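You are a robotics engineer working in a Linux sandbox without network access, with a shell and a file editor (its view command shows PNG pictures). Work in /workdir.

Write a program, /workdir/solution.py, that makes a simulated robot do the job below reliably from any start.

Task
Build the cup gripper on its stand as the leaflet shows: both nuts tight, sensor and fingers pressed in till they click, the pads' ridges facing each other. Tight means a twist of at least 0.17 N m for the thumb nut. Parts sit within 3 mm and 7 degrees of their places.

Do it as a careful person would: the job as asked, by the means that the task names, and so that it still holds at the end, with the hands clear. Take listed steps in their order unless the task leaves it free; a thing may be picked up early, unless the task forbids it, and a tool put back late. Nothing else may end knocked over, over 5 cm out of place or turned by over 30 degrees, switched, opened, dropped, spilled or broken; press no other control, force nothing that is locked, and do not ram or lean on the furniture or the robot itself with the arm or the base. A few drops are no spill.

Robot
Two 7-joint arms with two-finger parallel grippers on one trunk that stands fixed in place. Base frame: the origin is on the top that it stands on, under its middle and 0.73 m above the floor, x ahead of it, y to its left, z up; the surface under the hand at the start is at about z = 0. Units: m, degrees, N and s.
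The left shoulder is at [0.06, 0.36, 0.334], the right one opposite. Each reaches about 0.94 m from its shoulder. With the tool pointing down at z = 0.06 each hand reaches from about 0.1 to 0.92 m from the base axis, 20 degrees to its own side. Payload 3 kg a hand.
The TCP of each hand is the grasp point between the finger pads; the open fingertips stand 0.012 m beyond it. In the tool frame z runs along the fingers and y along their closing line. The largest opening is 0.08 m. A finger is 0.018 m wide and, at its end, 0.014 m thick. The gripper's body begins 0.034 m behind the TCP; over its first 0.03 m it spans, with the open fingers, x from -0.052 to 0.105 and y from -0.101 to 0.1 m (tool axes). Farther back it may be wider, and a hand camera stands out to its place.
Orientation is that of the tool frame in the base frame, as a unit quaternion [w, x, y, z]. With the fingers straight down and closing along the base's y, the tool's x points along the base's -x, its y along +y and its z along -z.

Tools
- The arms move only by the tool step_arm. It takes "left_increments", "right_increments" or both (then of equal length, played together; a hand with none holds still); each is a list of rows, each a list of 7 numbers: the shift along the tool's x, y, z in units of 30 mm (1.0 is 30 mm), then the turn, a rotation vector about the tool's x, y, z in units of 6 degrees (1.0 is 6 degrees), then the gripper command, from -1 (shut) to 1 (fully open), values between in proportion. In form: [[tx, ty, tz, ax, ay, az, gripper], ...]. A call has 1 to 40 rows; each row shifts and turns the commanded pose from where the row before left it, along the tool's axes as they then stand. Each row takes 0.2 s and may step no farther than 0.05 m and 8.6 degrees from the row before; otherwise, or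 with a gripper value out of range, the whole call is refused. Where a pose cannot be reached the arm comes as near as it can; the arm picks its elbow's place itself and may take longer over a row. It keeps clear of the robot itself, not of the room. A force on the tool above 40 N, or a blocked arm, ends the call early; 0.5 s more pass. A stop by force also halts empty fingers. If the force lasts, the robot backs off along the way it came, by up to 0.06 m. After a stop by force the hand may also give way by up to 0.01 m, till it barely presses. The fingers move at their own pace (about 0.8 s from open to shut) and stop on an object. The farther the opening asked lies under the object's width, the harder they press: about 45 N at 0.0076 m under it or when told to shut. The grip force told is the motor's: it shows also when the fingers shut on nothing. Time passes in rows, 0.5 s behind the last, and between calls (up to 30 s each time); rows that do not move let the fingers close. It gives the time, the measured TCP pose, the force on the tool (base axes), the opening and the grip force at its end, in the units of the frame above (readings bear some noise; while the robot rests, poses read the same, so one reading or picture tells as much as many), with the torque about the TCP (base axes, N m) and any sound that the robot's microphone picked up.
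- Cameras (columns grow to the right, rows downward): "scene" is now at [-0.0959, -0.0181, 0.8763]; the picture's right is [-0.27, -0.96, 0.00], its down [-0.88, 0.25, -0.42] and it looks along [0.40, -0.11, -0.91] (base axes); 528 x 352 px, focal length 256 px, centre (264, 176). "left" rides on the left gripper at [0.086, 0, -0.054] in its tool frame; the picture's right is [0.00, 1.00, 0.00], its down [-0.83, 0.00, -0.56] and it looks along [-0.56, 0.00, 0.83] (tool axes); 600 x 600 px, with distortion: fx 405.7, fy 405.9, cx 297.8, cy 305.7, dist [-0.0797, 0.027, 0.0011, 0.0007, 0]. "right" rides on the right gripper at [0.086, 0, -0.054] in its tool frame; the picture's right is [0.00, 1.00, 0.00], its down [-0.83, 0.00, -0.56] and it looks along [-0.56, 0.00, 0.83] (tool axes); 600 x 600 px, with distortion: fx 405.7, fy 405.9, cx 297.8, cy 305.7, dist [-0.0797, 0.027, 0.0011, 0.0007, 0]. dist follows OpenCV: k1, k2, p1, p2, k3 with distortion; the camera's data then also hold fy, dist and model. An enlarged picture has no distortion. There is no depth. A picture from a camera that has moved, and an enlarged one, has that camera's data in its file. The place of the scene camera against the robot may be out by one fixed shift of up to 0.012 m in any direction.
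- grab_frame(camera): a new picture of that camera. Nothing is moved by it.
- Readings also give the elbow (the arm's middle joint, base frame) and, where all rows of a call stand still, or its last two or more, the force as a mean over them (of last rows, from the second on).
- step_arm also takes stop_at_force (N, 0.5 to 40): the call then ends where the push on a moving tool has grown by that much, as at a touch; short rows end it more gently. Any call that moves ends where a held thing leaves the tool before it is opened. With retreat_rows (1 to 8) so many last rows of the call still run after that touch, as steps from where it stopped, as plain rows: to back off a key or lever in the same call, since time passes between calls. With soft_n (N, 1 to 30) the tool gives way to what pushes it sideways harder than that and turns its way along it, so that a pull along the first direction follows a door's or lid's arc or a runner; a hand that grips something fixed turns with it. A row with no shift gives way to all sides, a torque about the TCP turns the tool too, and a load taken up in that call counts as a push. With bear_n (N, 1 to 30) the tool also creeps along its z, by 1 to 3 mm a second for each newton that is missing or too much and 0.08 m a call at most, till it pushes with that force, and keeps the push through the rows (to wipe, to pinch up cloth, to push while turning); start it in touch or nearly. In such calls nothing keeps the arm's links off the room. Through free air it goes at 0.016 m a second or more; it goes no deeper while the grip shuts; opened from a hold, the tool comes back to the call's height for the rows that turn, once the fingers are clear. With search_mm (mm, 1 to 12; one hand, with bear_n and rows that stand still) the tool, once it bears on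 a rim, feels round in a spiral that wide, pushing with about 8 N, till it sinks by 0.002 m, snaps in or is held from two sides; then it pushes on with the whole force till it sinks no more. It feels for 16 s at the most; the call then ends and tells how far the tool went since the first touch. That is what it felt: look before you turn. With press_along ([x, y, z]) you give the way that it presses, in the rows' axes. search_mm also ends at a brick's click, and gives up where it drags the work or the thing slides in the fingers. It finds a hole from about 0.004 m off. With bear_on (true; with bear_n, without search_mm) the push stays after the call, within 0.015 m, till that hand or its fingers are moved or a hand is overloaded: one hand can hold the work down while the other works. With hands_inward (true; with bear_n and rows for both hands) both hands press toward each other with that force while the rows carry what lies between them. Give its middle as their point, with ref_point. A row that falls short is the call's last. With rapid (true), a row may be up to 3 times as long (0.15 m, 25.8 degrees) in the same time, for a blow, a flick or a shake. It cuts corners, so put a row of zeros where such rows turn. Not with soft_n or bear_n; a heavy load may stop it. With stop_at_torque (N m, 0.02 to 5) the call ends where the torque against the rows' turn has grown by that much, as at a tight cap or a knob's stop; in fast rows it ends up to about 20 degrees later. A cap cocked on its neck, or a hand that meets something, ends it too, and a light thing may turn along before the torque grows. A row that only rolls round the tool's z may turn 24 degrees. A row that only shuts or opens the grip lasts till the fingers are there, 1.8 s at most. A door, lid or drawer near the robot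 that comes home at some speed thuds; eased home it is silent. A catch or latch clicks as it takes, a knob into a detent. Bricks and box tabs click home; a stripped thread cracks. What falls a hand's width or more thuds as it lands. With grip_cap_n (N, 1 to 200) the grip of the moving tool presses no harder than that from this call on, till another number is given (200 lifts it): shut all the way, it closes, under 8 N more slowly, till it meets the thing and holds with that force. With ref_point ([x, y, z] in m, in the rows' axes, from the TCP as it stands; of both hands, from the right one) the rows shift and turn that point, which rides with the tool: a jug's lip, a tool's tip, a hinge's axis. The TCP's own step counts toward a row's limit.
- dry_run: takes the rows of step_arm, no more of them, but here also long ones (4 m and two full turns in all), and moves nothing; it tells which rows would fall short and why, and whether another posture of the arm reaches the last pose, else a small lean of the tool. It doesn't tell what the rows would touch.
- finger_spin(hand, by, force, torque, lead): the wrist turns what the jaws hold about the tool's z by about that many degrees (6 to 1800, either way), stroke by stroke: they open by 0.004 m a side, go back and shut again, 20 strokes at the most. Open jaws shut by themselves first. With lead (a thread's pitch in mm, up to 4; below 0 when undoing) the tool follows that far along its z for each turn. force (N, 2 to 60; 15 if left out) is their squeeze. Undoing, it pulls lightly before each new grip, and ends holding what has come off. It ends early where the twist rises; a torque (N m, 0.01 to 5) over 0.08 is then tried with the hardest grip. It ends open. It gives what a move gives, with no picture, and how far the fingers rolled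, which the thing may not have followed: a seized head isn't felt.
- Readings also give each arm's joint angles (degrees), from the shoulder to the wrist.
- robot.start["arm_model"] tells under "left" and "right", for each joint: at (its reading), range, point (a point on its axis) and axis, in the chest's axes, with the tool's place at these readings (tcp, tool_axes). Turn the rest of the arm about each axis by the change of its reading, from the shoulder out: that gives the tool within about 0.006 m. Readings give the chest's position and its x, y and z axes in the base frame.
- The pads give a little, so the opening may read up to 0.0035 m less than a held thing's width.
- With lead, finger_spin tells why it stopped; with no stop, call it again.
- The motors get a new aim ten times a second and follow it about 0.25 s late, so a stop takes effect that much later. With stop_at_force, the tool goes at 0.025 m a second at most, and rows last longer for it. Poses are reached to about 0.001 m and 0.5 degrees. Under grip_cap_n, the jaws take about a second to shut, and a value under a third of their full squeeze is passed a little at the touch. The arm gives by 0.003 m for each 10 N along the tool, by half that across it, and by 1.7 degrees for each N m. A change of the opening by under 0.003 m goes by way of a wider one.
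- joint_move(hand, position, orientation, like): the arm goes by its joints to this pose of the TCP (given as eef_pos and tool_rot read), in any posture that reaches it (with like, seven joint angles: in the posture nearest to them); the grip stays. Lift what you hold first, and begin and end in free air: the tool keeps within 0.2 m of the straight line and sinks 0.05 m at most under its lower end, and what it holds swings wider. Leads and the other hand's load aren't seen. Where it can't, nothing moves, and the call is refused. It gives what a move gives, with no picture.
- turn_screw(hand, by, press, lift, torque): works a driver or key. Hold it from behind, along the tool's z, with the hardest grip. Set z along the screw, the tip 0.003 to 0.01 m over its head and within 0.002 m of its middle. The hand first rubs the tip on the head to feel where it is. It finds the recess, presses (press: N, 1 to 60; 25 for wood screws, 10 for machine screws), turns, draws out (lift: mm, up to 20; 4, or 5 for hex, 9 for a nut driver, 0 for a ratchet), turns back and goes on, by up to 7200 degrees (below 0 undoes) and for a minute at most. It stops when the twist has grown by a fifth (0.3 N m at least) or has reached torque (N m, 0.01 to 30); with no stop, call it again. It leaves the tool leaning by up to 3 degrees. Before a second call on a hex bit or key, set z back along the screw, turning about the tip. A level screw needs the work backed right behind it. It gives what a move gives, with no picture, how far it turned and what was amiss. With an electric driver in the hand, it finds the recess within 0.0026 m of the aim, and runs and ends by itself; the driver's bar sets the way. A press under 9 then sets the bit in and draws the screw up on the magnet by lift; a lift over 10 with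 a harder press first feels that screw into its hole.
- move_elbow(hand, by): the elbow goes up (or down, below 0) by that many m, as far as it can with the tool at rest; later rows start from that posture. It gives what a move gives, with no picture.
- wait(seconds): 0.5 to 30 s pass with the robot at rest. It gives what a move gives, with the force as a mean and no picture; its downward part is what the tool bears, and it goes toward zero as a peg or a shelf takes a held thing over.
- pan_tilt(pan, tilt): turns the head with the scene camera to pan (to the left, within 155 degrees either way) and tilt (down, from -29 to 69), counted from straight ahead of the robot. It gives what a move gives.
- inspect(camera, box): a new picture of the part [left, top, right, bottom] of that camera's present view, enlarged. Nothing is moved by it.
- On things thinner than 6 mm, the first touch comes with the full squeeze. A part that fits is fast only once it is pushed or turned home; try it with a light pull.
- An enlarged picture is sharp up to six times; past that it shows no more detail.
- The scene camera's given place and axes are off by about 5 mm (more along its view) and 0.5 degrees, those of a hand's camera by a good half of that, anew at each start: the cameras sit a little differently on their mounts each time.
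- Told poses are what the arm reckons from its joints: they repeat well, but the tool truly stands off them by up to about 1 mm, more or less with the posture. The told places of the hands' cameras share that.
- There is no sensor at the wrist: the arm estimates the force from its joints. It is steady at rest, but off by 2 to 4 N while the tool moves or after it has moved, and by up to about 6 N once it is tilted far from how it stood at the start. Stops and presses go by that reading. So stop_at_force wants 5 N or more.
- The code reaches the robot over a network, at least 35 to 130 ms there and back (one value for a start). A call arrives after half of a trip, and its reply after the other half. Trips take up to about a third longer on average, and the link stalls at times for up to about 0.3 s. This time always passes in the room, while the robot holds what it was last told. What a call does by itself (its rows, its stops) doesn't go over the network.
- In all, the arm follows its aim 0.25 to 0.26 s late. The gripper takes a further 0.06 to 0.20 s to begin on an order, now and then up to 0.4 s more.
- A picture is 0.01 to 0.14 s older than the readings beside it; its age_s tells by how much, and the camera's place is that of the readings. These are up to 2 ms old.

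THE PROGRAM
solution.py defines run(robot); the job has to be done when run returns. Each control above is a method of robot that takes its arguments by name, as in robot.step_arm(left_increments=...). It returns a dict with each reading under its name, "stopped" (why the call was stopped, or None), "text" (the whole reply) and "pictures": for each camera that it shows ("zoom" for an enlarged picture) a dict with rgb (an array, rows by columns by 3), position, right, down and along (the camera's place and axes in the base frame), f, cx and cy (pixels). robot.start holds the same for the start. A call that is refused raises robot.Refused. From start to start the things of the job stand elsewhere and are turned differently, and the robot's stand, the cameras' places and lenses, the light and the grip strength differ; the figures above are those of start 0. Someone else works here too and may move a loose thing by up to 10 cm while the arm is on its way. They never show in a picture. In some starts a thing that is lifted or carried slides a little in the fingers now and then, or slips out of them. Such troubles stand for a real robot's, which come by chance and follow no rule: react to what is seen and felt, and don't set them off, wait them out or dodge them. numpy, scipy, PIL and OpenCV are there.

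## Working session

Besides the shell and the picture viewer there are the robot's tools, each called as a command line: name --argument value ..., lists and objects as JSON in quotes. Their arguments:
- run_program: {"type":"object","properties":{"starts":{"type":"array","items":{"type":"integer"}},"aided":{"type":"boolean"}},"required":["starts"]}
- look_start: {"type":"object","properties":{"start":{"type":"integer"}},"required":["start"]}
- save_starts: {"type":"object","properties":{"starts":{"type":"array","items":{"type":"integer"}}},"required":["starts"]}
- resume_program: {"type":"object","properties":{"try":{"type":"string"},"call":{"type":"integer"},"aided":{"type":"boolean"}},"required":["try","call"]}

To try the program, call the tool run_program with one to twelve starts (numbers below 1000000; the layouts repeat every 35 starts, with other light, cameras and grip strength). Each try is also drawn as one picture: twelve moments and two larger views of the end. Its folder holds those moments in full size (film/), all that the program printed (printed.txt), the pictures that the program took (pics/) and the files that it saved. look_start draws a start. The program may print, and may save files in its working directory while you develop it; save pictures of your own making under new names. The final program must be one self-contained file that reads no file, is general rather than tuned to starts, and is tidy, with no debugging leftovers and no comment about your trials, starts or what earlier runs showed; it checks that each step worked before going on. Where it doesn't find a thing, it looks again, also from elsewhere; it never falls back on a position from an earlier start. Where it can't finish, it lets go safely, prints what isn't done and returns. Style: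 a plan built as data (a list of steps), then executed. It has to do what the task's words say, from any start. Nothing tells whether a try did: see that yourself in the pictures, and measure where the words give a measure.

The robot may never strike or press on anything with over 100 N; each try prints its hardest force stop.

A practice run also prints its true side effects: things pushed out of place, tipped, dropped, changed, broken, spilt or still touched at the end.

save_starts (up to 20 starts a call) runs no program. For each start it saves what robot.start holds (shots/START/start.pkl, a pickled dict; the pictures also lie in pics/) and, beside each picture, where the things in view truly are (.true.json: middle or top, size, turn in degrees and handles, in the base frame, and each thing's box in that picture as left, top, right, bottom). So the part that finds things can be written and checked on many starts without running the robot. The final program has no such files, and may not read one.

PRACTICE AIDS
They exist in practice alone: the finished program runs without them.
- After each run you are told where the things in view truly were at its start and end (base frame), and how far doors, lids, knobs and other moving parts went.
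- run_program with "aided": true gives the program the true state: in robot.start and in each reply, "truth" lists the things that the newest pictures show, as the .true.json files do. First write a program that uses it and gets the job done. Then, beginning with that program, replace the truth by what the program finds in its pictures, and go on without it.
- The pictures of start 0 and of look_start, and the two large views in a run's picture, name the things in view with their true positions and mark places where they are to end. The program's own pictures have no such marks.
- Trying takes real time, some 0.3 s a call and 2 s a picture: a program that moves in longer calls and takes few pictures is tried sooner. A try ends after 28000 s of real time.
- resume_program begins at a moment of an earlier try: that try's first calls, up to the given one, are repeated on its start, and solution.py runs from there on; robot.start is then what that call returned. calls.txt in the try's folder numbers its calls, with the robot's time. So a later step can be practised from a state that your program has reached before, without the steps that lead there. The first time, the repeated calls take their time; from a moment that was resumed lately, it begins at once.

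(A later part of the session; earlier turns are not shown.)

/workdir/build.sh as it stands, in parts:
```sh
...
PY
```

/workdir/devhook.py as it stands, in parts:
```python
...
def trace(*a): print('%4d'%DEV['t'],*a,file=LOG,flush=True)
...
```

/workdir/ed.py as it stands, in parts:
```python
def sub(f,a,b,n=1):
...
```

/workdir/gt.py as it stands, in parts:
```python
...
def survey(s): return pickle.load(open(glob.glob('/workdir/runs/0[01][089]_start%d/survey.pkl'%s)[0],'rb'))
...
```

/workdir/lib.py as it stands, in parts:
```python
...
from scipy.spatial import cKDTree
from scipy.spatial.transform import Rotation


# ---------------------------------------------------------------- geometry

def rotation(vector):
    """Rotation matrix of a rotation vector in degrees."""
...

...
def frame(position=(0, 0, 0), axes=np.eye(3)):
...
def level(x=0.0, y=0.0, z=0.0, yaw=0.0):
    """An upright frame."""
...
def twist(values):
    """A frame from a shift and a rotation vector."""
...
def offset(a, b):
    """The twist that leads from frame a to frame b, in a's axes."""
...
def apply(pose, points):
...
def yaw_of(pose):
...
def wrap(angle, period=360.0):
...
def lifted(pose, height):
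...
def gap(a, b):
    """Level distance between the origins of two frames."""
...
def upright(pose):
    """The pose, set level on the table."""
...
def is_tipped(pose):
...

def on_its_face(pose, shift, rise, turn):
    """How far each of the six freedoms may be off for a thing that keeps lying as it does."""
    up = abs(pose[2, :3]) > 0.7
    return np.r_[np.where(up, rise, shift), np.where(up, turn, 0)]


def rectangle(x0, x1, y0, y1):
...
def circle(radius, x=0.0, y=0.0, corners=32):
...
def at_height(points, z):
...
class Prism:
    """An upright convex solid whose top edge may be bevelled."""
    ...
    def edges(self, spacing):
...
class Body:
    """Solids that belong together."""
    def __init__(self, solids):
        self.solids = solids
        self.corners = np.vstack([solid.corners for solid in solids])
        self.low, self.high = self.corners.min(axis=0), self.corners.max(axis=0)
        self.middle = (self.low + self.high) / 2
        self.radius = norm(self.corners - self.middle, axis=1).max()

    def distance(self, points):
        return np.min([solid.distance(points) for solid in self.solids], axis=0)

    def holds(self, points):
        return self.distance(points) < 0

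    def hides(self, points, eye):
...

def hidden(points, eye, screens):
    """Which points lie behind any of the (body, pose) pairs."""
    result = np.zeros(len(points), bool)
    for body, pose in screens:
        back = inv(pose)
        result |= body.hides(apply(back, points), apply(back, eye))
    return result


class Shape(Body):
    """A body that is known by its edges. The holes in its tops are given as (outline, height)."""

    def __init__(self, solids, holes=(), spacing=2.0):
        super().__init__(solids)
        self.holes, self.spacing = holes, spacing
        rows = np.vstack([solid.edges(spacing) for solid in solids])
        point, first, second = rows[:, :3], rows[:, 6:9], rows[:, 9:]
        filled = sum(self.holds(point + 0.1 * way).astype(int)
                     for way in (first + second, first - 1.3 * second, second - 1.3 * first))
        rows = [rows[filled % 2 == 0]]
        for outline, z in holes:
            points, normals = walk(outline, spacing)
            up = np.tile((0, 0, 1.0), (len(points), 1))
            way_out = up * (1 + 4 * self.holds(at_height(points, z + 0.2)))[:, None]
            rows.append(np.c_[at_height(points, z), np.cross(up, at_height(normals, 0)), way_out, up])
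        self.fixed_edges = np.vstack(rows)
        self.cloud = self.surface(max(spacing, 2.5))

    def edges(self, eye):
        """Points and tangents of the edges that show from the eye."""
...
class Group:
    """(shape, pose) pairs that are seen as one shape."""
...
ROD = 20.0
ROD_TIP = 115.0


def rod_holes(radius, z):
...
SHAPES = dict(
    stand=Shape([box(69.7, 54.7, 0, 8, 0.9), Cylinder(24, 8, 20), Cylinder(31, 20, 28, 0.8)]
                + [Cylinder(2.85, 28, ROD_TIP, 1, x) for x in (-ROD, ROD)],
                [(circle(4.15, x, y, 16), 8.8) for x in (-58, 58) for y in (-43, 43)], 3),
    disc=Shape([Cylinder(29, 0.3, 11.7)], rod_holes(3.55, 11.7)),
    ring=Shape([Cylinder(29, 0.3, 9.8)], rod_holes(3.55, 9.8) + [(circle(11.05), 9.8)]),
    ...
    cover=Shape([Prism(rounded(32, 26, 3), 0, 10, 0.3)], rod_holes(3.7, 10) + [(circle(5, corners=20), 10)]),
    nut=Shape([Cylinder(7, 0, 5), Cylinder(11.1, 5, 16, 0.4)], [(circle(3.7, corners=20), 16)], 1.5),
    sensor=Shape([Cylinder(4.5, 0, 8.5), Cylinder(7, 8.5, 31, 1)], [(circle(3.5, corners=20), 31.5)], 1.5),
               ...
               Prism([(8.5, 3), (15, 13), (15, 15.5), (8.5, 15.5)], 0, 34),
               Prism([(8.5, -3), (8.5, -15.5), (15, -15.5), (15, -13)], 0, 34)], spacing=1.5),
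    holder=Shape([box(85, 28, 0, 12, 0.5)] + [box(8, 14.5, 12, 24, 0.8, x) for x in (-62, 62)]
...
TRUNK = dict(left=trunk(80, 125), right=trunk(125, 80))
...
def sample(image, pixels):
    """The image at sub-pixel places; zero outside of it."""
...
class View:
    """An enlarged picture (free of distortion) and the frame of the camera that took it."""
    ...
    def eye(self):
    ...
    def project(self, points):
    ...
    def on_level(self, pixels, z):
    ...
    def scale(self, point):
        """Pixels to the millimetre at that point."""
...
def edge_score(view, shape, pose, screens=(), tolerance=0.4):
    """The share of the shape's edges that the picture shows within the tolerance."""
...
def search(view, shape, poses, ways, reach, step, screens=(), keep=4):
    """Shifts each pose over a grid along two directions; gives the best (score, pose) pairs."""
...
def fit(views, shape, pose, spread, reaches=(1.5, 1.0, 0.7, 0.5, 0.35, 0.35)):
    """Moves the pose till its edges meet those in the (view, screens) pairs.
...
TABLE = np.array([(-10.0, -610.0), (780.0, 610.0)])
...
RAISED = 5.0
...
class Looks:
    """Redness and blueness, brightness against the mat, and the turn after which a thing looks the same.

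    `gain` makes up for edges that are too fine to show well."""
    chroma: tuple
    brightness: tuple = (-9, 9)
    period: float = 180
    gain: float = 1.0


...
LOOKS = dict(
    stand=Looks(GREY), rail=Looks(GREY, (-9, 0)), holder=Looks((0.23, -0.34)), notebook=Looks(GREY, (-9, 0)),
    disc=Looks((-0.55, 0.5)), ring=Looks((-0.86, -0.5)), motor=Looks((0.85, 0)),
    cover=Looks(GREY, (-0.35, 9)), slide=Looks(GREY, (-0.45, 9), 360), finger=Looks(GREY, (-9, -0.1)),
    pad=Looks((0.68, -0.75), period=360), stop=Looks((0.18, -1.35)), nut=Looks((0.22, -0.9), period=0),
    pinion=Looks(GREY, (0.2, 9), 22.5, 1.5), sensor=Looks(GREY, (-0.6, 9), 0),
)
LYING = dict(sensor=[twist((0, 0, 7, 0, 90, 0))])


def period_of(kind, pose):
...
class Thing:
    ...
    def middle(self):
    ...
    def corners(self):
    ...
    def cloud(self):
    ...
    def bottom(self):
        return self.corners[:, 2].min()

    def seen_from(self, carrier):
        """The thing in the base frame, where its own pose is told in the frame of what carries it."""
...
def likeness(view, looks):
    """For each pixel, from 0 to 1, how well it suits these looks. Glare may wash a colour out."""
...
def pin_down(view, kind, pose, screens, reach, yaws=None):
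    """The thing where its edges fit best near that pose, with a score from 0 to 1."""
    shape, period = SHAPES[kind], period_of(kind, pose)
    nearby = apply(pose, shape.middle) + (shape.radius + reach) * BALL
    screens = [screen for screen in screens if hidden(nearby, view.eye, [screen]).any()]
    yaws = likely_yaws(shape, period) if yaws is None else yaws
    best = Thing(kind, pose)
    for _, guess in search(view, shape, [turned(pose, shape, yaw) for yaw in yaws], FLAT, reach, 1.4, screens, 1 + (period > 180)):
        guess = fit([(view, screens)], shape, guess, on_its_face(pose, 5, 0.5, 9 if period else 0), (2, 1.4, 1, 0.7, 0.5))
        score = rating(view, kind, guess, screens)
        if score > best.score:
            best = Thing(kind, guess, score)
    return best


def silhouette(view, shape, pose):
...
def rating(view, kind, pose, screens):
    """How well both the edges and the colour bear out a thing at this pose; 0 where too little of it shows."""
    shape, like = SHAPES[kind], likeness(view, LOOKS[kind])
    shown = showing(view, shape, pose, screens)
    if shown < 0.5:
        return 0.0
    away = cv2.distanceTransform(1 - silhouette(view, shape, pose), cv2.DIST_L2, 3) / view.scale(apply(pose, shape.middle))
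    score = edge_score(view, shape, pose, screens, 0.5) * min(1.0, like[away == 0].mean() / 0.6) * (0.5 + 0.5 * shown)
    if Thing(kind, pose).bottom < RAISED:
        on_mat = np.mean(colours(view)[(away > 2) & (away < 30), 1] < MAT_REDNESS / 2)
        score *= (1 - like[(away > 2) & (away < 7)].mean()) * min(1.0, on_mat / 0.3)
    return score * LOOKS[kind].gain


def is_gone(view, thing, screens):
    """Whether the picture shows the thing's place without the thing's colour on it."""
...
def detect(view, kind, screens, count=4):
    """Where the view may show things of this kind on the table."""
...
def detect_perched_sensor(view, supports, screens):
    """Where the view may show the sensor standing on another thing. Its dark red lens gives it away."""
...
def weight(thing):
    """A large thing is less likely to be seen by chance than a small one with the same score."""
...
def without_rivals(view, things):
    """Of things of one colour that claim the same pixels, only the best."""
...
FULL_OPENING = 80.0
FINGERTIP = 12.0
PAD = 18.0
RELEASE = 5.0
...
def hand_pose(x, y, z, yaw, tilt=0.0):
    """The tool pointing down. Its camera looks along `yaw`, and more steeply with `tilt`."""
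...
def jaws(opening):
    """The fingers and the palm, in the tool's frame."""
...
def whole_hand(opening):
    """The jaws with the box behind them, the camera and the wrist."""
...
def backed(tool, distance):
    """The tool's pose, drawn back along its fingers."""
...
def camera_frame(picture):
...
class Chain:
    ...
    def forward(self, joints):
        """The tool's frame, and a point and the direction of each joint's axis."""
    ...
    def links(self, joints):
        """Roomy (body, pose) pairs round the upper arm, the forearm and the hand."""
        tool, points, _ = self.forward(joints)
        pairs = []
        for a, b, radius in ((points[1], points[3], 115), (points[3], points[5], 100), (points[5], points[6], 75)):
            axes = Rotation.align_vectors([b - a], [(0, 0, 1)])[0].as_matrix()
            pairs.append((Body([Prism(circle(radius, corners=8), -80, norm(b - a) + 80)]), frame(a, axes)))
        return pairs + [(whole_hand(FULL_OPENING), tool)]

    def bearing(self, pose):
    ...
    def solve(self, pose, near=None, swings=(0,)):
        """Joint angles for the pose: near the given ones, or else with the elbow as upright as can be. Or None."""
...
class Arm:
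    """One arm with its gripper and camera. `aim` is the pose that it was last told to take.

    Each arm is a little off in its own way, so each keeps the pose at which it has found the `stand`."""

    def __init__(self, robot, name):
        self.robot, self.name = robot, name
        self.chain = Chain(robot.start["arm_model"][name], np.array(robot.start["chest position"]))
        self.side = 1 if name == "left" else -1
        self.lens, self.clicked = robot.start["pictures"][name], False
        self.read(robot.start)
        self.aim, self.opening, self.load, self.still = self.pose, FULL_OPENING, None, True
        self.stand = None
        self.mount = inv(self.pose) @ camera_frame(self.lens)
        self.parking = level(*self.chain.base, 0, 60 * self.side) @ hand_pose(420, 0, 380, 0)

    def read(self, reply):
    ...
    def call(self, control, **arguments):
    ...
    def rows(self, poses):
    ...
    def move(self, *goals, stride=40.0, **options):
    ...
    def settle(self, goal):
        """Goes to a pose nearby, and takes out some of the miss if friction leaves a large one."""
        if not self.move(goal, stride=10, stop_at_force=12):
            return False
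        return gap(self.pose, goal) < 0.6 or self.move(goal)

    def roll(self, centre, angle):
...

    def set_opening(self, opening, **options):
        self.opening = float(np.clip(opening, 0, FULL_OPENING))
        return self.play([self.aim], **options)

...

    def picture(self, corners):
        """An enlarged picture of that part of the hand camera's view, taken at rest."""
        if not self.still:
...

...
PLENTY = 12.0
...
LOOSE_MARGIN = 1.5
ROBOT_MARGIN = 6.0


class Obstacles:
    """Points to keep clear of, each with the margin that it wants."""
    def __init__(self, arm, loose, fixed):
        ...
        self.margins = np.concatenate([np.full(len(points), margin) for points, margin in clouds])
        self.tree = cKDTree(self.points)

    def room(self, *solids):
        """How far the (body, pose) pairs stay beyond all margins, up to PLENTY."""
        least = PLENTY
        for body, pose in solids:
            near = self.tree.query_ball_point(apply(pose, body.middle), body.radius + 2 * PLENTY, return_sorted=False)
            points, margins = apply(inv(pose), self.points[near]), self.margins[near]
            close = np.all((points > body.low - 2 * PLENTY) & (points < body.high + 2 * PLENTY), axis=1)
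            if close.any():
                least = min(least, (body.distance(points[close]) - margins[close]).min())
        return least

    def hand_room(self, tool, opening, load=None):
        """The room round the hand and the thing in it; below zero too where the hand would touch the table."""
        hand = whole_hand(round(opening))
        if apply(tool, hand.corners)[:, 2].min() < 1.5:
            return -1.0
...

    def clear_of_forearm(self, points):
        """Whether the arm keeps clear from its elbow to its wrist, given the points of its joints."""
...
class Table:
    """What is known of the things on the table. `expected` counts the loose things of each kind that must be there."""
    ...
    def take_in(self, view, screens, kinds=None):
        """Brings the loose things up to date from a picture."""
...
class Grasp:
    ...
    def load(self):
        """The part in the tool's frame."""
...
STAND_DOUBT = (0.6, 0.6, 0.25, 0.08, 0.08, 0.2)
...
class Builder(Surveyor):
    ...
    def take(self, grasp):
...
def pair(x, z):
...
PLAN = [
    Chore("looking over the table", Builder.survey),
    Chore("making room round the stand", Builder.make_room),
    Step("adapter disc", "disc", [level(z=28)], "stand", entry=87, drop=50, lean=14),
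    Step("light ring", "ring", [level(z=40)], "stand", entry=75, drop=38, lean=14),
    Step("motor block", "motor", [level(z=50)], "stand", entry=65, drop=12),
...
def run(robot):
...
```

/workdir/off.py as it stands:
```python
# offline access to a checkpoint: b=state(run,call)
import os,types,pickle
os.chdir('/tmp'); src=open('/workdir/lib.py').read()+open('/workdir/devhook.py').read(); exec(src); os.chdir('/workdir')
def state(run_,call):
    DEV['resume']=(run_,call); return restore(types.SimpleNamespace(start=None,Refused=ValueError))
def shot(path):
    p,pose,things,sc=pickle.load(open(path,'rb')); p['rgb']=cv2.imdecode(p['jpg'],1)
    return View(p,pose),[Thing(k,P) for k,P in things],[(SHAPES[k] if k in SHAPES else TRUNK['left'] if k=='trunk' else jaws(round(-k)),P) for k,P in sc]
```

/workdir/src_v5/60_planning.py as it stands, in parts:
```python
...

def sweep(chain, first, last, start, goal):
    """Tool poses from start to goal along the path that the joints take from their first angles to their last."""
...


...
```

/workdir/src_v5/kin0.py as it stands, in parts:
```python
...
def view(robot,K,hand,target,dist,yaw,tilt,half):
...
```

```bash
cd /workdir && export OMP_NUM_THREADS=1 && ./build.sh lib.py && cat > /tmp/prof.py <<'E'
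import sys,cProfile,pstats; sys.path.insert(0,'/workdir'); sys.argv=['t_plan.py','5']
import os; os.chdir('/workdir')
cProfile.run(open('t_plan.py').read(),'/tmp/p.out')
pstats.Stats('/tmp/p.out').sort_stats('cumtime').print_stats(32)
E
python3 /tmp/prof.py | cut -c1-150 | grep -v '^$' | head -45; cat gt.py; ls v; ls runs/008* -d | head -20
```

```text
5 108s PUT nut(427,106)r t12 s0
Thu Dec 24 02:48:29 2026    /tmp/p.out
         29752965 function calls (29701234 primitive calls) in 109.802 seconds
   Ordered by: cumulative time
   List reduced from 2588 to 32 due to restriction <32>
   ncalls  tottime  percall  cumtime  percall filename:lineno(function)
    525/1    0.045    0.000  109.826  109.826 {built-in method builtins.exec}
       59    0.007    0.000   94.016    1.593 <string>:1481(options)
     1458    0.184    0.000   93.533    0.064 <string>:1210(grasps)
    50570    3.188    0.000   70.465    0.001 <string>:1030(hand_room)
    50571   35.884    0.001   66.425    0.001 <string>:1019(room)
161061/126560    0.102    0.000   63.424    0.001 {built-in method builtins.min}
    45590    0.113    0.000   63.343    0.001 <string>:1221(<genexpr>)
       12    0.000    0.000   60.982    5.082 <string>:1827(add_parts)
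       17    0.000    0.000   60.980    3.587 <string>:39(attempt)
       17    0.000    0.000   60.979    3.587 <string>:1830(<lambda>)
       17    0.000    0.000   60.979    3.587 <string>:1800(advance)
       17    0.001    0.000   58.380    3.434 <string>:19(pick)
       17    0.002    0.000   57.531    3.384 <string>:1802(choose)
       18    0.009    0.000   51.865    2.881 <string>:1495(direct_grasp)
        2    0.000    0.000   47.675   23.837 <string>:1844(make_room)
        2    0.000    0.000   47.675   23.837 <string>:1848(choose)
       10    0.001    0.000   47.674    4.767 <string>:1834(will_be_shut_in)
     7096    0.202    0.000   32.599    0.005 <string>:1193(strain)
    13382    0.141    0.000   28.580    0.002 <string>:830(solve)
    13382    4.329    0.000   28.125    0.002 <string>:846(converge)
    45948    0.299    0.000   21.106    0.000 <string>:203(distance)
   367231   15.310    0.000   19.276    0.000 <string>:133(distance)
   107632    6.540    0.000   13.897    0.000 <string>:807(forward)
      938    0.073    0.000   12.347    0.013 <string>:1239(best_fitting)
   957820    8.984    0.000    8.984    0.000 {method 'reduce' of 'numpy.ufunc' objects}
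15023/14303    0.014    0.000    8.977    0.001 {built-in method builtins.all}
   867025    1.194    0.000    7.188    0.000 <string>:21(rotation)
   961729    6.940    0.000    6.940    0.000 {Rodrigues}
        3    0.000    0.000    6.923    2.308 <string>:1506(any_grasp)
    13027    0.023    0.000    6.132    0.000 <string>:1252(<genexpr>)
# ground truth of the 35 layouts as (kind, x, y, z, yaw, tilt)
import pickle,glob,json,numpy as np
NAMES={'adapter disc':'disc','light ring':'ring','motor block':'motor','rail housing':'rail','cover plate':'cover','toothed slide':'slide','end stop':'stop','cup pad':'pad','thumb nut':'nut','gripper finger':'finger','cup sensor':'sensor','pinion':'pinion','parts holder':'holder','leaflet':'leaflet','notebook':'notebook'}
def conv(t):
    k=NAMES[t['name']]; x,y,z=1000*np.array(t['centre']); yaw=t['yaw']; c,s=np.cos(np.radians(yaw)),np.sin(np.radians(yaw))
    if k=='slide': x,y,yaw=x+34*c,y+34*s,yaw+180
    if k=='pad': x,y,yaw=x+3.3*c,y+3.3*s,yaw+180
    return (k,x,y,1000*t['foot_top_z'][0],yaw,t['tilt'])
def survey(s): return pickle.load(open(glob.glob('/workdir/runs/0[01][089]_start%d/survey.pkl'%s)[0],'rb'))
def layout(s):
    T=list(survey(s)[1])
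    for f in glob.glob('/workdir/shots/%d/pics/*.true.json'%s): T+=json.load(open(f))['things']
    out=[]
    for t in map(conv,T):
        if not any(o[0]==t[0] and np.hypot(o[1]-t[1],o[2]-t[2])<8 for o in out): out.append(t)
    return out
if __name__=='__main__':
    L={s:layout(s) for s in range(35)}; pickle.dump(L,open('v/layouts.pkl','wb'))
    for t in L[0]: print(t[0],np.round(t[1:]))
    print([(s,len(L[s])) for s in L if len(L[s])!=20])
a.png
a0.png
a1.png
b.png
cal_fit.pkl
col.pkl
det0.pkl
det1.pkl
det34.pkl
lay0.png
lay1.png
lay2.png
layouts.pkl
r0.txt
r1.txt
stands.pkl
runs/008_start0
runs/008_start1
runs/008_start10
runs/008_start11
runs/008_start2
runs/008_start3
runs/008_start4
runs/008_start5
runs/008_start6
runs/008_start7
runs/008_start8
runs/008_start9
```

```bash
cd /workdir && export OMP_NUM_THREADS=1 && ls t_*.py x*.py; cat > /tmp/prof2.py <<'E'
import sys,cProfile,pstats; sys.path.insert(0,'/workdir')
import os; os.chdir('/workdir')
from off import *
import gt
V,T=gt.survey(5); print([v[0] for v in V], V[10][1].keys(), V[10][1]['rgb'].shape)
tb=Table({s.kind:len(s.seats) for s in PLAN if isinstance(s,Step)}); tb.stand=upright(pickle.load(open('v/stands.pkl','rb'))[5])
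def go():
    for k,p,tool in V[10:]:
        t0=time.time(); v=View(p,camera_frame(p)); tb.take_in(v,[(jaws(80),tool)]+[t.solid for t in tb.assembly]+[(TRUNK[k],np.eye(4))]); print(round(time.time()-t0,1),len(tb.loose))
cProfile.run('go()','/tmp/p.out')
pstats.Stats('/tmp/p.out').sort_stats('cumtime').print_stats(30)
E
python3 /tmp/prof2.py | cut -c1-150 | grep -v '^$' | head -55; python3 -c "import cv2;print(cv2.getNumThreads(),cv2.__version__)"; python3 -c "import mujoco" 2>&1 | tail -1
```

```text
t_cal.py
t_cal2.py
t_cal3.py
t_cal4.py
t_col.py
t_det.py
t_det2.py
t_dim.py
t_dim2.py
t_fit.py
t_lay.py
t_lay2.py
t_leaf.py
t_map.py
t_near.py
t_plan.py
t_reach.py
t_scene.py
t_tr.py
x.py
x1.py
['whole', 'scene', 'scene', 'scene', 'scene', 'scene', 'scene', 'scene', 'scene', 'scene', 'left', 'left', 'left', 'left', 'right', 'right', 'right', 
2.8 7
1.7 10
1.9 11
2.8 13
2.0 14
1.9 15
2.2 17
2.3 17
Thu Dec 24 02:49:18 2026    /tmp/p.out
         2283968 function calls (2281778 primitive calls) in 17.639 seconds
   Ordered by: cumulative time
   List reduced from 296 to 30 due to restriction <30>
   ncalls  tottime  percall  cumtime  percall filename:lineno(function)
        1    0.000    0.000   17.639   17.639 {built-in method builtins.exec}
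        1    0.001    0.001   17.638   17.638 <string>:1(<module>)
        1    0.005    0.005   17.638   17.638 /tmp/prof2.py:7(go)
        8    0.001    0.000   17.626    2.203 <string>:1095(take_in)
      104    0.004    0.000   17.312    0.166 <string>:694(detect)
      184    0.014    0.000   12.058    0.066 <string>:644(pin_down)
      184    0.998    0.005    8.070    0.044 <string>:450(search)
      112    0.035    0.000    5.125    0.046 <string>:604(blobs)
     2103    3.052    0.001    3.052    0.001 {filter2D}
     2862    0.147    0.000    3.049    0.001 <string>:420(support)
   111099    2.843    0.000    2.843    0.000 {method 'reduce' of 'numpy.ufunc' objects}
     4370    0.124    0.000    2.812    0.001 <string>:411(outline)
      255    0.029    0.000    2.364    0.009 <string>:482(fit)
    13231    2.302    0.000    2.307    0.000 <string>:374(project)
     1275    0.072    0.000    1.946    0.002 <string>:466(edge_equations)
     4370    0.143    0.000    1.721    0.000 <string>:245(edges)
     7021    0.319    0.000    1.705    0.000 <string>:209(hides)
      379    0.681    0.002    1.489    0.004 <string>:575(likeness)
      255    0.392    0.002    1.338    0.005 <string>:673(rating)
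    27426    0.933    0.000    1.134    0.000 <string>:137(hides)
     1522    0.291    0.000    1.010    0.001 <string>:396(tensor)
     4481    0.063    0.000    0.879    0.000 <string>:352(sample)
     1507    0.251    0.000    0.810    0.001 <string>:425(nearest_edges)
     4481    0.725    0.000    0.725    0.000 {remap}
     5569    0.020    0.000    0.721    0.000 <string>:217(hidden)
     2862    0.038    0.000    0.679    0.000 <string>:404(edge_map)
      232    0.562    0.002    0.562    0.002 {distanceTransform}
2 4.12.0
```

```bash
cd /workdir && export OMP_NUM_THREADS=1 && cat > t_aside.py <<'E'
from off import *
import re
for run_ in ('026_start5','026_start26','022_start0','024_start0'):
    L=open('runs/%s/log.txt'%run_).read().split('\n'); last={}
    for l in L:
        m=re.search(r'# (o\d+_(aside|hover)\S*)',l)
        if m: last[m[2]]=m[1]
        m=re.search(r'checkpoint lowered call (\d+)',l)
        if m and len(last)==2:
            try: b=state(run_,int(m[1]))
            except Exception as e: print(e); continue
            arm=b.active; T=b.table; seat=b.S['fseat']; step=b.steps[arm.load.kind]
            V=[shot('runs/%s/%s.pkl'%(run_,last[k])) for k in('aside','hover')]; V=[(v[0],v[2][:2]) for v in V]
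            whole=Group([t.solid for t in T.built]); res=[]
            for views in (V,V[1:]):
                st=fit(views,whole,arm.stand,STAND_DOUBT)
                base=min((t for t in T.built if t.kind==step.onto),key=lambda t:gap(t.pose,seat))
                others=[t.seen_from(st).solid for t in T.built if t is not base]
                pose=fit([(v,s+others) for v,s in views],base.shape,st@base.pose,(0.7,0.7,0,0,0,0.7),(0.7,0.5,0.35,0.35))
                res.append(pose@inv(base.seat)@seat)
            print(run_,step.kind,arm.name,offset(*res)[[0,1,2,5]],'blind',offset(res[0],arm.stand@base.pose@inv(base.seat)@seat)[[0,1,2,5]])
E
python3 t_aside.py
```

```text
026_start5 disc left [ 0.07 -0.02  0.07  0.05] blind [0.04 0.26 0.2  0.13]
026_start5 ring right [-0.05 -0.09  0.01 -0.04] blind [-0.16  0.05 -0.04  0.07]
026_start5 motor left [-0.06  0.1   0.04  0.07] blind [-0.17 -0.24  0.06  0.02]
026_start5 rail right [0.5  0.35 0.03 0.01] blind [0.5  0.35 0.03 0.01]
026_start5 pinion right [ 0.54  0.22  0.09 -0.04] blind [ 0.46  0.19  0.1  -0.04]
026_start5 slide right [ 0.   -0.39  0.03 -0.07] blind [-0.25 -0.19  0.09 -0.02]
026_start5 slide left [ 0.01  0.55  0.3  -0.38] blind [ 0.42  0.42  0.46 -0.27]
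026_start5 stop left [0.14 0.31 0.37 0.02] blind [ 0.3   0.24  0.3  -0.09]
026_start5 stop right [-0.06  0.16 -0.03 -0.11] blind [-0.46 -0.11 -0.03 -0.05]
026_start5 cover left [0.34 0.26 0.09 0.09] blind [ 0.24 -0.04  0.09  0.05]
026_start5 nut left [-0.27  0.11 -0.01 -0.07] blind [-0.24  0.43  0.04 -0.09]
026_start26 disc left [0.22 0.01 0.07 0.04] blind [-0.12  0.13 -0.15  0.03]
026_start26 ring left [-0.24 -0.16 -0.11  0.14] blind [ 0.02 -0.16 -0.33  0.22]
026_start26 motor right [-0.06  0.01  0.06  0.05] blind [ 0.18 -0.27 -0.06  0.01]
026_start26 rail right [-0.28 -0.06  0.1   0.04] blind [-0.28 -0.06  0.1   0.04]
026_start26 pinion right [-0.3   0.09 -0.    0.02] blind [-0.14  0.08  0.06  0.03]
026_start26 slide right [ 0.56 -0.15  0.01  0.06] blind [ 0.13 -0.46  0.06  0.04]
026_start26 slide right [-0.15  0.07  0.09 -0.05] blind [ 0.09  0.22 -0.04  0.21]
026_start26 stop left [-0.24  0.   -0.19  0.02] blind [ 0.16  1.43 -0.19 -0.39]
026_start26 stop right [-0.18 -0.11 -0.02  0.04] blind [0.7  0.55 0.11 0.14]
026_start26 cover right [-0.39 -0.12  0.09  0.19] blind [-0.08 -0.08  0.1  -0.15]
026_start26 nut left [-0.38  0.11 -0.14  0.01] blind [-0.19  0.41 -0.23  0.12]
026_start26 nut right [-0.32 -0.11  0.03 -0.  ] blind [ 0.03 -0.01  0.25  0.04]
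022_start0 nut left [0.14 0.29 0.05 0.12] blind [ 0.4  -0.02  0.24  0.02]
022_start0 sensor right [-0.11  0.14  0.05 -0.22] blind [-0.42  0.14  0.18 -0.09]
024_start0 sensor right [-0.3   0.18  0.11  0.09] blind [0.14 0.49 0.15 0.07]
024_start0 finger right [-0.61  0.08  0.09 -0.26] blind [-0.17 -0.05  0.15 -0.37]
024_start0 finger right [-0.29 -0.    0.22  0.09] blind [-0.99  0.86  0.21 -0.13]
024_start0 pad left [-0.13 -0.05  0.07 -0.04] blind [-0.26  0.39  0.1  -0.23]
```

```bash
cd /workdir && cat ed.py && cat > /tmp/e1.py <<'E'
import sys; sys.path.insert(0,'/workdir')
from ed import sub
sub('00','from scipy.spatial.transform import Rotation\n','from scipy.spatial.transform import Rotation\n\ncv2.setNumThreads(1)\n')
sub('10','''def on_its_face(pose, shift, rise, turn):
    """How far each of the six freedoms may be off for a thing that keeps lying as it does."""
    up = abs(pose[2, :3]) > 0.7
    return np.r_[np.where(up, rise, shift), np.where(up, turn, 0)]
''','''def is_flat(pose):
    """Whether a thing lies level on one of its faces."""
    return abs(pose[2, :3]).max() > 0.9995


def leeway(pose, shift, rise, turn):
    """How far each of a thing's six freedoms may be off. One that lies flat keeps lying as it does."""
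    up = abs(pose[2, :3]) > 0.7
    return np.r_[np.where(up, rise, shift), np.where(up, turn, 0)] if is_flat(pose) else np.repeat((shift, 3.0), 3)


def aligning(a, b):
    """The least turn that takes direction a to direction b, as a frame."""
    return frame(axes=Rotation.align_vectors([b], [a])[0].as_matrix())
''')
sub('10','''        self.radius = norm(self.corners - self.middle, axis=1).max()

    def distance(self, points):
        return np.min([solid.distance(points) for solid in self.solids], axis=0)
''','''        self.radius = norm(self.corners - self.middle, axis=1).max()
        self.planes = np.vstack([solid.planes for solid in solids])
        self.first_planes = np.cumsum([0] + [len(solid.planes) for solid in solids[:-1]])

    def distance(self, points):
        outside = points @ self.planes[:, :3].T - self.planes[:, 3]
        return np.maximum.reduceat(outside, self.first_planes, axis=1).min(axis=1)
''')
sub('10','"""A body that is known by its edges. The holes in its tops are given as (outline, height)."""','"""A body that is known by its edges. The mouths of its holes are given as (outline, height)."""')
sub('10','''            way_out = up * (1 + 4 * self.holds(at_height(points, z + 0.2)))[:, None]
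            rows.append(np.c_[at_height(points, z), np.cross(up, at_height(normals, 0)), way_out, up])
''','''            out = up if z > self.low[2] else -up
            sunk = self.holds(at_height(points, z) + 0.2 * out)
            rows.append(np.c_[at_height(points, z), np.cross(up, at_height(normals, 0)), out * (1 + 4 * sunk)[:, None], out])
''')
sub('20','''Prism([(8.5, -3), (8.5, -15.5), (15, -15.5), (15, -13)], 0, 34)], spacing=1.5),''','''Prism([(8.5, -3), (8.5, -15.5), (15, -15.5), (15, -13)], 0, 34)], [(rectangle(-4.7, 4.7, -11.7, 11.7), 0)], 1.5),''')
sub('20','''[(circle(3.7, corners=20), 16)], 1.5),''','''[(circle(3.7, corners=20), z) for z in (0, 16)], 1.5),''')
sub('35','on_its_face(pose, 5','leeway(pose, 5')
sub('35','''    `gain` makes up for edges that are too fine to show well."""
    chroma: tuple
    brightness: tuple = (-9, 9)
    period: float = 180
    gain: float = 1.0
''','''    `gain` makes up for edges that are too fine to show well."""
    chroma: tuple
    brightness: tuple = (-9, 9)
    period: float = 180
    gain: float = 1.0
''')
sub('35','''LYING = dict(sensor=[twist((0, 0, 7, 0, 90, 0))])
''','''LYING = dict(sensor=[twist((0, 0, 7, 0, 90, 0))])
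SAME_EITHER_WAY_UP = ("disc", "ring", "pinion", "stop", "cover")
''')
sub('40','''            axes = Rotation.align_vectors([b - a], [(0, 0, 1)])[0].as_matrix()
            pairs.append((Body([Prism(circle(radius, corners=8), -80, norm(b - a) + 80)]), frame(a, axes)))
''','''            link = Body([Prism(circle(radius, corners=8), -80, norm(b - a) + 80)])
            pairs.append((link, frame(a) @ aligning((0, 0, 1), b - a)))
''')
sub('40','''    Each arm is a little off in its own way, so each keeps the pose at which it has found the `stand`."""''','''    Each arm is a little off in its own way, so each keeps the pose at which it has found the `stand`.
    `shunned` holds the poses that it has lately failed to take."""''')
sub('40','''        self.stand = None
''','''        self.stand, self.shunned = None, []
''')
sub('40','''        return gap(self.pose, goal) < 0.6 or self.move(goal)
''','''        return abs(self.pose[2, 3] - goal[2, 3]) < 2 and (gap(self.pose, goal) < 0.6 or self.move(goal))
''')
sub('40','''    def set_opening(self''','''    def feels_twist(self, torque):
        """Turns what is between the jaws clockwise, by half a turn at most. Tells whether it took that twist."""
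        stopped = self.call("finger_spin", hand=self.name, by=180, force=60, torque=torque, lead=THREAD_PITCH)["stopped"]
        self.aim, self.opening = self.pose, self.width
        trace("  spin", stopped, self.reply.get("fingers rolled"))  # dev
        return "twist" in str(stopped)

    def set_opening(self''')
sub('40','''    def picture(self, corners):''','''    def vantage(self, point, turn, tilt, distance):
        """The tool's pose from which the camera looks at the point, turned that far from the arm's own bearing."""
        tool = hand_pose(0, 0, 0, self.chain.bearing(frame(point)) + turn, tilt)
        return frame(point - apply(tool @ self.mount, (0, 0, distance))) @ tool

    def picture(self, corners):''')
sub('20','ROD_TIP = 115.0\n','ROD_TIP = 115.0\nTHREAD_PITCH = 1.0\n')
sub('50','''ROBOT_MARGIN = 6.0
''','''ROBOT_MARGIN = 6.0
CELL = 20.0
''')
sub('50','''        self.tree = cKDTree(self.points)
''','''        self.tree = cKDTree(self.points)
        cells = np.round(self.points / CELL)
        _, firsts, self.cell_of = np.unique(cells @ (1e6, 1e3, 1), return_index=True, return_inverse=True)
        self.cells = cells[firsts] * CELL
''')
sub('50','''        least = PLENTY
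        for body, pose in solids:
            near = self.tree.query_ball_point(apply(pose, body.middle), body.radius + 2 * PLENTY, return_sorted=False)
            points, margins = apply(inv(pose), self.points[near]), self.margins[near]
            close = np.all((points > body.low - 2 * PLENTY) & (points < body.high + 2 * PLENTY), axis=1)
            if close.any():
                least = min(least, (body.distance(points[close]) - margins[close]).min())
        return least
''','''        least, reach = PLENTY, PLENTY + ROBOT_MARGIN + CELL
        for body, pose in solids:
            back = inv(pose)
            cells = apply(back, self.cells)
            close = (abs(cells - body.middle) > body.high - body.middle + reach) @ np.ones(3) == 0
            close[close] = body.distance(cells[close]) < reach
            if close.any():
                some = np.flatnonzero(close[self.cell_of])
                least = min(least, (body.distance(apply(back, self.points[some])) - self.margins[some]).min())
        return least
''')
E
python3 /tmp/e1.py && cat > src/37_locate.py <<'E'
# ------------------------------------------------- finding a part that fell

HIGHEST_REST = 135.0
FREE = (4, 4, 4, 12, 12, 12)


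def novelty(view, kind, screens):
    """Two masks: what looks like that kind though no known thing explains it, and where it may be hidden or mimicked."""
    like = likeness(view, LOOKS[kind]) > 0.5
    novel, covered = like.copy(), np.zeros_like(like)
    for body, pose in screens:
        for solid in body.solids:
            mask = silhouette(view, Body([solid]), pose)
            covered |= mask > 0
            if mask.any() and like[mask > 0].mean() > 0.3:
                novel &= cv2.dilate(mask, np.ones((5, 5))) == 0
    return cv2.morphologyEx(np.uint8(novel), cv2.MORPH_OPEN, np.ones((3, 3))), np.uint8(covered | like)


def suspects(view, kind, screens):
    """Lines of sight (two points each) to what may be a stray part of that kind, the likeliest first."""
    _, _, stats, centres = cv2.connectedComponentsWithStats(novelty(view, kind, screens)[0])
    found = []
    for area, foot, head in zip(stats[1:, cv2.CC_STAT_AREA], *(view.on_level(centres[1:], z) for z in (0, HIGHEST_REST))):
        size = area / (1.1 * SHAPES[kind].radius * view.scale(foot)) ** 2
        if 0.12 < size < 5 and np.all((foot[:2] > TABLE[0]) & (foot[:2] < TABLE[1])):
            found.append((abs(np.log(size)), np.array([foot, head])))
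    return [sight for _, sight in sorted(found, key=lambda pair: pair[0])]


def attraction(view, kind, screens, point):
    """A map that is 1 on what is novel and 1/2 where the part may hide, and that slopes away from both."""
    novel, possible = (cv2.distanceTransform(1 - mask, cv2.DIST_L2, 3) / view.scale(point)
                       for mask in novelty(view, kind, screens))
    return np.maximum(1 / (1 + np.minimum(novel, 1e4) / 4), 0.5 / (1 + np.minimum(possible, 1e4) / 4))


def covering_poses(views, kind, sight, count=24):
    """Poses near the line of sight in which the part covers what is novel in all the (view, screens) pairs."""
    shape, chance = SHAPES[kind], np.random.default_rng(0)
    points = chance.choice(shape.cloud, 60) - shape.middle
    maps = [(view, attraction(view, kind, screens, sight[0])) for view, screens in views]

    def merit(states):
        world = states[:, None, :3] + points @ Rotation.from_rotvec(states[:, 3:]).inv().as_matrix()
        return (np.mean([sample(values, view.project(world)).mean(axis=1) for view, values in maps], axis=0)
                + 0.03 * np.minimum(world[..., 2].min(axis=1), 0))

    places = np.linspace(*sight, 4000) + chance.normal(0, shape.radius / 4, (4000, 3))
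    states = np.c_[places, Rotation.random(4000, chance).as_rotvec()]
    merits = merit(states)
    for stride in np.geomspace(0.5, 0.02, 70):
        trials = states + stride * chance.normal(size=states.shape) * np.repeat((shape.radius / 2, 1), 3)
        gains = merit(trials) - merits
        states[gains > 0], merits = trials[gains > 0], merits + np.maximum(gains, 0)
        best = np.argsort(-merits)[:max(150, int(0.88 * len(merits)))]
        states, merits = states[best], merits[best]
    poses = []
    for state in states:
        pose = frame(state[:3], rotation(np.degrees(state[3:]))) @ frame(-shape.middle)
        if kind in SAME_EITHER_WAY_UP and pose[2, 2] < 0:
            pose = pose @ twist((0, 0, 2 * shape.middle[2], 180, 0, 0))
        if len(poses) < count and not any(near(pose, other, 4, 12) for other in poses):
            poses.append(pose)
    return poses


def locate(views, kind, sight, guesses):
    """The part, lying in any way, near the line of sight or at one of the guessed poses; with a score from 0 to 1."""
    shape = SHAPES[kind]

    def fitted(pose):
        pose = fit(views, shape, pose, FREE, (3, 2.5, 2, 1.5, 1, 0.7, 0.5, 0.5))
        return Thing(kind, pose, np.mean(sorted(rating(view, kind, pose, screens) for view, screens in views)[-2:]))

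    def score(pose):
        return sum(edge_score(view, shape, pose, screens, 1) for view, screens in views)

    best = max(map(fitted, covering_poses(views, kind, sight) + guesses), key=weight)
    spun = max((best.pose @ level(yaw=yaw) for yaw in range(0, 360, 4)), key=score)
    return max(best, fitted(spun), key=weight)
E
cat > src/55_table.py <<'E'
# --------------------------------------------------------------- the table

LIKELY = 0.22
SURE = 0.42
EXAMINED = 2.0
SOCKETS = [level(x, 0, 12) for x in (-62, 62)]


def overlap(a, b):
    """Whether two things would stand in each other."""
    if norm(a.middle - b.middle) > a.shape.radius + b.shape.radius or abs(a.bottom - b.bottom) > RAISED:
        return False
    small, large = sorted((a, b), key=lambda thing: thing.shape.radius)
    if not (is_flat(a.pose) and is_flat(b.pose)):
        return np.mean(large.shape.distance(apply(inv(large.pose), small.cloud)) < 0.5) > 0.25
    points = np.float32(small.cloud[::5, :2])
    outlines = [cv2.convexHull(np.float32(apply(large.pose, solid.corners)[:, :2])) for solid in large.shape.solids]
    return np.mean([any(cv2.pointPolygonTest(outline, point, True) > -1 for outline in outlines) for point in points]) > 0.25


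@dataclass(eq=False)
class Built(Thing):
    """A part on the stand: where it was seen and where it belongs, both in the stand's frame."""
    seat: np.ndarray = field(default_factory=level)


class Table:
    """What is known of the things on the table. `expected` counts the loose things of each kind that must be there."""

    def __init__(self, expected):
        self.expected = collections.Counter(expected, holder=1, notebook=1)
        self.loose, self.leaflet, self.stand = [], None, None
        self.built = [Built("stand", level())]

    @property
    def assembly(self):
        return [thing.seen_from(self.stand) for thing in self.built]

    def of_kind(self, kind):
        return sorted((thing for thing in self.loose if thing.kind == kind), key=lambda thing: -thing.score)

    def all_found(self, kind):
        return sum(thing.score > SURE for thing in self.of_kind(kind)) >= self.expected[kind]

    def open_seats(self, step):
        return [seat for seat in step.seats
                if not any(thing.kind == step.kind and gap(thing.seat, seat) < 5 for thing in self.built)]

    def add_built(self, kind, seat, pose):
        """Counts a part as built, given the pose in the stand's frame at which it was seen."""
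        x, y, _, _, _, yaw = offset(seat, pose)
        self.built.append(Built(kind, seat @ level(x, y, 0, yaw), seat=seat))
        self.expected[kind] -= 1

    def obstacles(self, arm, but=(), more=()):
        return Obstacles(arm, [thing for thing in self.loose if thing not in but] + [self.leaflet],
                         self.assembly + list(more))

    def screens(self, arm):
        """What is sure to be there and may hide things from the arm's camera."""
        return arm.screens() + [thing.solid for thing in self.assembly + [self.leaflet]] + [(TRUNK[arm.name], np.eye(4))]

    def known(self, arm):
        """The screens, and the loose things that were seen well."""
        return self.screens(arm) + [thing.solid for thing in self.loose if thing.score > SURE]

    def take_in(self, view, screens, kinds=None):
        """Brings the loose things up to date from a picture."""
        kinds = kinds or set(+self.expected)
        found = [thing for kind in sorted(kinds - {"finger"}) for thing in detect(view, kind, screens)]
        found = without_rivals(view, [thing for thing in found if thing.score > LIKELY])
        found += [pin_down(view, "finger", holder.pose @ socket, screens, 2, (0,))
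                  for holder in found if holder.kind == "holder" for socket in SOCKETS]
        self.merge(found, [thing for thing in self.loose if not is_gone(view, thing, screens)])
        if "sensor" in kinds and not self.all_found("sensor"):
            supports = [thing for thing in self.loose if thing.shape.radius > 25] + self.assembly[:1]
            self.merge(detect_perched_sensor(view, supports, screens), self.loose)

    def merge(self, found, known):
        """Keeps the best of what was just found and what was known, and no doubtful things beyond those expected."""
        self.loose = []
        for thing in sorted(found + known, key=lambda thing: weight(thing) * (1.4 if thing in found else 1), reverse=True):
            if thing.score > LIKELY and not any(overlap(thing, other) for other in self.loose):
                self.loose.append(thing)
        self.loose = [thing for thing in self.loose if thing.score > SURE or not self.all_found(thing.kind)]
E
cat > /tmp/head60.py <<'E'
# ---------------------------------------------------------------- planning

STAND_OFF = 70.0
ALL_ROUND = tuple(range(0, 360, 15))
ACROSS = (90, 270)
TILTS = ((0, 12, 24, -12), (36, 45, -22), (50, 56))
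SKEWS = ((0,), (-15, 15), (-30, 30))
TIERS = [(tilts, skews) for skews in SKEWS for tilts in TILTS]
WOBBLE = collections.defaultdict(lambda: 20, sensor=4, finger=2)
TRAVEL_HEIGHTS = (90, 150, 220, 280, 340)
PLACES = np.array(list(itertools.product(range(200, 561, 30), range(-390, 391, 30))), float)
HUBS = np.array(list(itertools.product((300, 420), (-220, 0, 220), (260,))), float)


@dataclass(frozen=True)
class Grip:
    """The part's width between the jaws, the fingertips' height on it, and the hand's yaws and place on it."""
    width: float
    tips: float
    yaws: tuple = (0, 180)
    at: tuple = (0, 0)
    for_fitting: bool = True

    def tool(self, part, yaw, tilt):
        """The hand on the part, clear of the table; None where the jaws would get no hold."""
        closing = part.pose[:3, :3] @ rotation((0, 0, yaw))[:, 1]
        if abs(closing[2]) > 0.35:
            return None
        reach = PAD / 2 * (np.cos(np.radians(tilt)) + abs(np.sin(np.radians(tilt))))
        height = min(self.tips + reach, part.shape.high[2] - 4) if is_tipped(part.pose) else self.tips + reach
        pad = apply(part.pose, (*self.at, height))
        tool = backed(hand_pose(*pad, np.degrees(np.arctan2(-closing[0], closing[1])), tilt), FINGERTIP - PAD / 2)
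        rise = max(2 - lowest(whole_hand(FULL_OPENING), tool), 0)
        bite = apply(inv(part.pose), [pad + (0, 0, rise - reach + depth) for depth in (5, 10)])
        return lifted(tool, rise) if part.shape.distance(bite).min() < 1 else None


GRIPS = dict(
    disc=[Grip(58, 2.5, ALL_ROUND)],
    ring=[Grip(58, 2.5, ALL_ROUND)],
    motor=[Grip(58, 20, ALL_ROUND), Grip(58, 8, ALL_ROUND, for_fitting=False)],
    rail=[Grip(52, 4)] + [Grip(52, 4, at=(x, 0), for_fitting=False) for x in (-25, 25, -50, 50)],
    pinion=[Grip(16, 5, ALL_ROUND)],
    slide=[Grip(38, 12.5), Grip(38, 5, for_fitting=False), Grip(24, 5, ACROSS, (0, 5), for_fitting=False)],
    stop=[Grip(20, 12.5, at=(x, 0)) for x in (-2.5, 2.5)]
    + [Grip(20, 5, for_fitting=False), Grip(12, 5, ACROSS, for_fitting=False)],
    cover=[Grip(52, 2), Grip(64, 2, ACROSS, for_fitting=False)],
    nut=[Grip(22, 5, ALL_ROUND)],
    sensor=[Grip(14, 14, ALL_ROUND), Grip(14, 21, ALL_ROUND)],
    finger=[Grip(22, 36), Grip(8, 36, ACROSS)],
    pad=[Grip(31, 12), Grip(24, 12, ACROSS, (3, 0), for_fitting=False)],
)


@dataclass(eq=False)
class Load(Thing):
    """A part in the jaws, with its pose in the tool's frame. `bias` is what a fit of it is off by when it has not slid."""
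    grip: Grip = None
    tipped: bool = False
    bias: np.ndarray = field(default_factory=level)


@dataclass(eq=False)
class Grasp:
    """One way to take a part: with which arm, where the tool goes, and how far the jaws are open on the way.

    Jaws that come at a skew turn the part as they shut."""
    arm: Arm
    part: Thing
    grip: Grip
    yaw: float
    skew: float
    tilt: float
    tool: np.ndarray
    cost: float
    opening: float = FULL_OPENING

    def load(self, tool):
        """The part in the tool's frame, once the jaws have shut on it there and set it square."""
        pose = inv(tool) @ self.part.pose
        pivot = apply(pose, (*self.grip.at, self.grip.tips))
        turn = aligning(pose[:3, :3] @ rotation((0, 0, self.yaw))[:, 1], (0, 1, 0))
        pose = frame(pivot * (1, 0, 1)) @ turn @ frame(-pivot) @ pose
        return Load(self.part.kind, pose, grip=self.grip, tipped=is_tipped(self.part.pose))

    def works(self, obstacles):
        """Whether the arm gets there and away again. If so, settles the opening and adds what is awkward to the cost."""
        width = (self.grip.width + PAD * abs(np.sin(np.radians(self.skew)))) / np.cos(np.radians(self.skew))
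        own = apply(inv(self.tool), self.part.cloud)
        for slack in (14, 8, 5):
            self.opening = min(width + slack, FULL_OPENING)
            room = min(obstacles.hand_room(backed(self.tool, way), self.opening) for way in (0, 20, 45, STAND_OFF))
            if room > 1.5:
                break
        if room <= 0 or self.opening < width + 4 or whole_hand(round(self.opening)).holds(own).any():
            return False
        path, load = way_out(self.tool, self.part), self.load(self.tool)
        self.cost += strain(self.arm, obstacles, self.tool, path[-1]) + 2 * (14 - slack) + 40 / (1 + room)
        return self.cost < np.inf and all(obstacles.hand_room(pose, self.grip.width, load) > -1 for pose in path[1:])


def grasps(arms, part, tilts, skews):
    """The grasps that suit the part as it lies, whatever stands round it."""
    for grip, tilt, skew in itertools.product(GRIPS[part.kind], tilts, skews):
        for yaw in grip.yaws if skew == 0 or grip.yaws is not ALL_ROUND else ():
            tool = grip.tool(part, yaw + skew, tilt)
            for arm in arms if tool is not None else ():
                incline = np.degrees(np.arcsin(abs(part.pose[2, :3] @ rotation((0, 0, yaw))[:, 1])))
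                yield Grasp(arm, part, grip, yaw, skew, tilt, tool, abs(tilt) + abs(skew) + 3 * incline + norm(grip.at) / 3)


def strain(arm, obstacles, *poses):
    """How awkward a run of tool poses is for the arm with its elbow up; infinite where it is out of reach."""
    if any(near(pose, other, 15, 10) for pose in poses for other in arm.shunned):
        return np.inf
    joints, worst = None, 0.0
    for pose in poses:
        joints = arm.chain.solve(pose, joints)
        if joints is None or abs(joints[2]) > 25:
            return np.inf
        points = arm.chain.forward(joints)[1]
        if not obstacles.clear_of_forearm(points):
            return np.inf
        spare = np.minimum(joints - arm.chain.range[:, 0], arm.chain.range[:, 1] - joints)
        crowding = max(260 - norm(points[5, :2] - arm.chain.base * (1, -1)), 0)
        worst = max(worst, np.sum(np.maximum(20 - spare, 0)) + max(50 - joints[3], 0) + abs(joints[2]) / 2 + crowding / 2)
    return worst


def way_out(tool, part):
    """The poses by which a part is lifted off the table, or out of what it sits in."""
    rise = 34 if part.bottom > RAISED else 6
    return [lifted(backed(tool, distance), rise) for distance in (0, 12, 30, STAND_OFF)]


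@dataclass(eq=False)
class Fitting:
    """How a held part goes on the stand: its seat in the stand's frame, and how far above it the jaws let go."""
    seat: np.ndarray
    drop: float
    cost: float


def best_fitting(arm, load, step, table, obstacles):
    """The easiest way to bring a part, as it is held, to one of the step's open seats; or None."""
    turns, found = np.array(step.turns), []
    if load.grip.yaws is ALL_ROUND and LOOKS[load.kind].period < 90:
        turns = turns - yaw_of(inv(load.pose) @ level(yaw=90)) + 90
    for seat, turn in itertools.product(table.open_seats(step) if load.grip.for_fitting else (), turns):
        tool = table.stand @ seat @ level(yaw=turn) @ inv(load.pose)
        lean = np.degrees(np.arccos(min(-tool[2, 2], 1)))
        for drop in np.arange(0, step.drop + 0.1, 1.0) if lean <= step.lean else ():
            if all(obstacles.hand_room(backed(lifted(tool, drop), way), load.grip.width + slack) > 0.4
                   for way, slack in ((0, -1), (0, RELEASE), (15, RELEASE), (45, RELEASE))):
                rolled = [tool @ level(yaw=roll) for roll in step.rolls]
                cost = strain(arm, obstacles, lifted(tool, step.entry + 40), tool, *rolled)
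                found.append(Fitting(seat @ level(yaw=turn), drop, cost + lean + 2 * drop))
                break
    return min((fitting for fitting in found if fitting.cost < np.inf), key=lambda fitting: fitting.cost, default=None)


def setting(load):
    """How to set the load on the table as nearly upright as can be: the tool's pose, and the part once it is at rest.

    Where the hand cannot lean far enough, the part is left to rock over the last few degrees by itself."""
    erect, wobble = np.degrees(np.arctan2(load.pose[0, 2], -load.pose[2, 2])), WOBBLE[load.kind]
    for turn in sorted((0, 90, -90, 180), key=lambda turn: (abs(turn), abs(wrap(erect + turn)))):
        tilt, ways = wrap(erect + turn), []
        for spare in np.linspace(0, wobble, 6):
            tool = hand_pose(0, 0, 0, 0, tilt - spare * np.sign(tilt))
            height = -lowest(load.shape, tool @ load.pose)
            fall = max(2 - lowest(whole_hand(FULL_OPENING), tool) - height, 0)
            if fall < 1 + wobble / 3:
                ways.append((spare + 3 * fall, lifted(tool, height + fall)))
        if ways:
            tool, rest = min(ways, key=lambda way: way[0])[1], hand_pose(0, 0, 0, 0, tilt) @ load.pose
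            up = rest[2, :3] * (abs(rest[2, :3]) > 0.1)
            rest = aligning(rest[:3, :3] @ up, (0, 0, 1)) @ rest
            shifts = [frame(apply(pose, load.shape.middle) * (-1, -1, 0)) for pose in (tool @ load.pose, rest)]
            return shifts[0] @ tool, Thing(load.kind, lifted(shifts[1] @ rest, -lowest(load.shape, rest)), 1.0)
    return None


E
python3 - <<'E'
s=open('/workdir/src/60_planning.py').read()
open('/workdir/src/60_planning.py','w').write(open('/tmp/head60.py').read()+s[s.index('def sweep(chain'):])
import sys; sys.path.insert(0,'/workdir')
from ed import sub
sub('10','''def hidden(points, eye, screens):''','''def lowest(body, pose):
    return (body.corners @ pose[2, :3]).min() + pose[2, 3]


def hidden(points, eye, screens):''')
sub('35','        return self.corners[:, 2].min()','        return lowest(self.shape, self.pose)')
sub('50','apply(tool, hand.corners)[:, 2].min() < 1.5','lowest(hand, tool) < 1.5')
sub('35','if Thing(kind, pose).bottom < RAISED:','if lowest(shape, pose) < RAISED:')
E
```

```text
def sub(f,a,b,n=1):
    import glob
    f=glob.glob('/workdir/src/'+f+'*')[0] if f[:2].isdigit() else f
    t=open(f).read(); assert a in t,(f,a); open(f,'w').write(t.replace(a,b) if n==0 else t.replace(a,b,n))
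```

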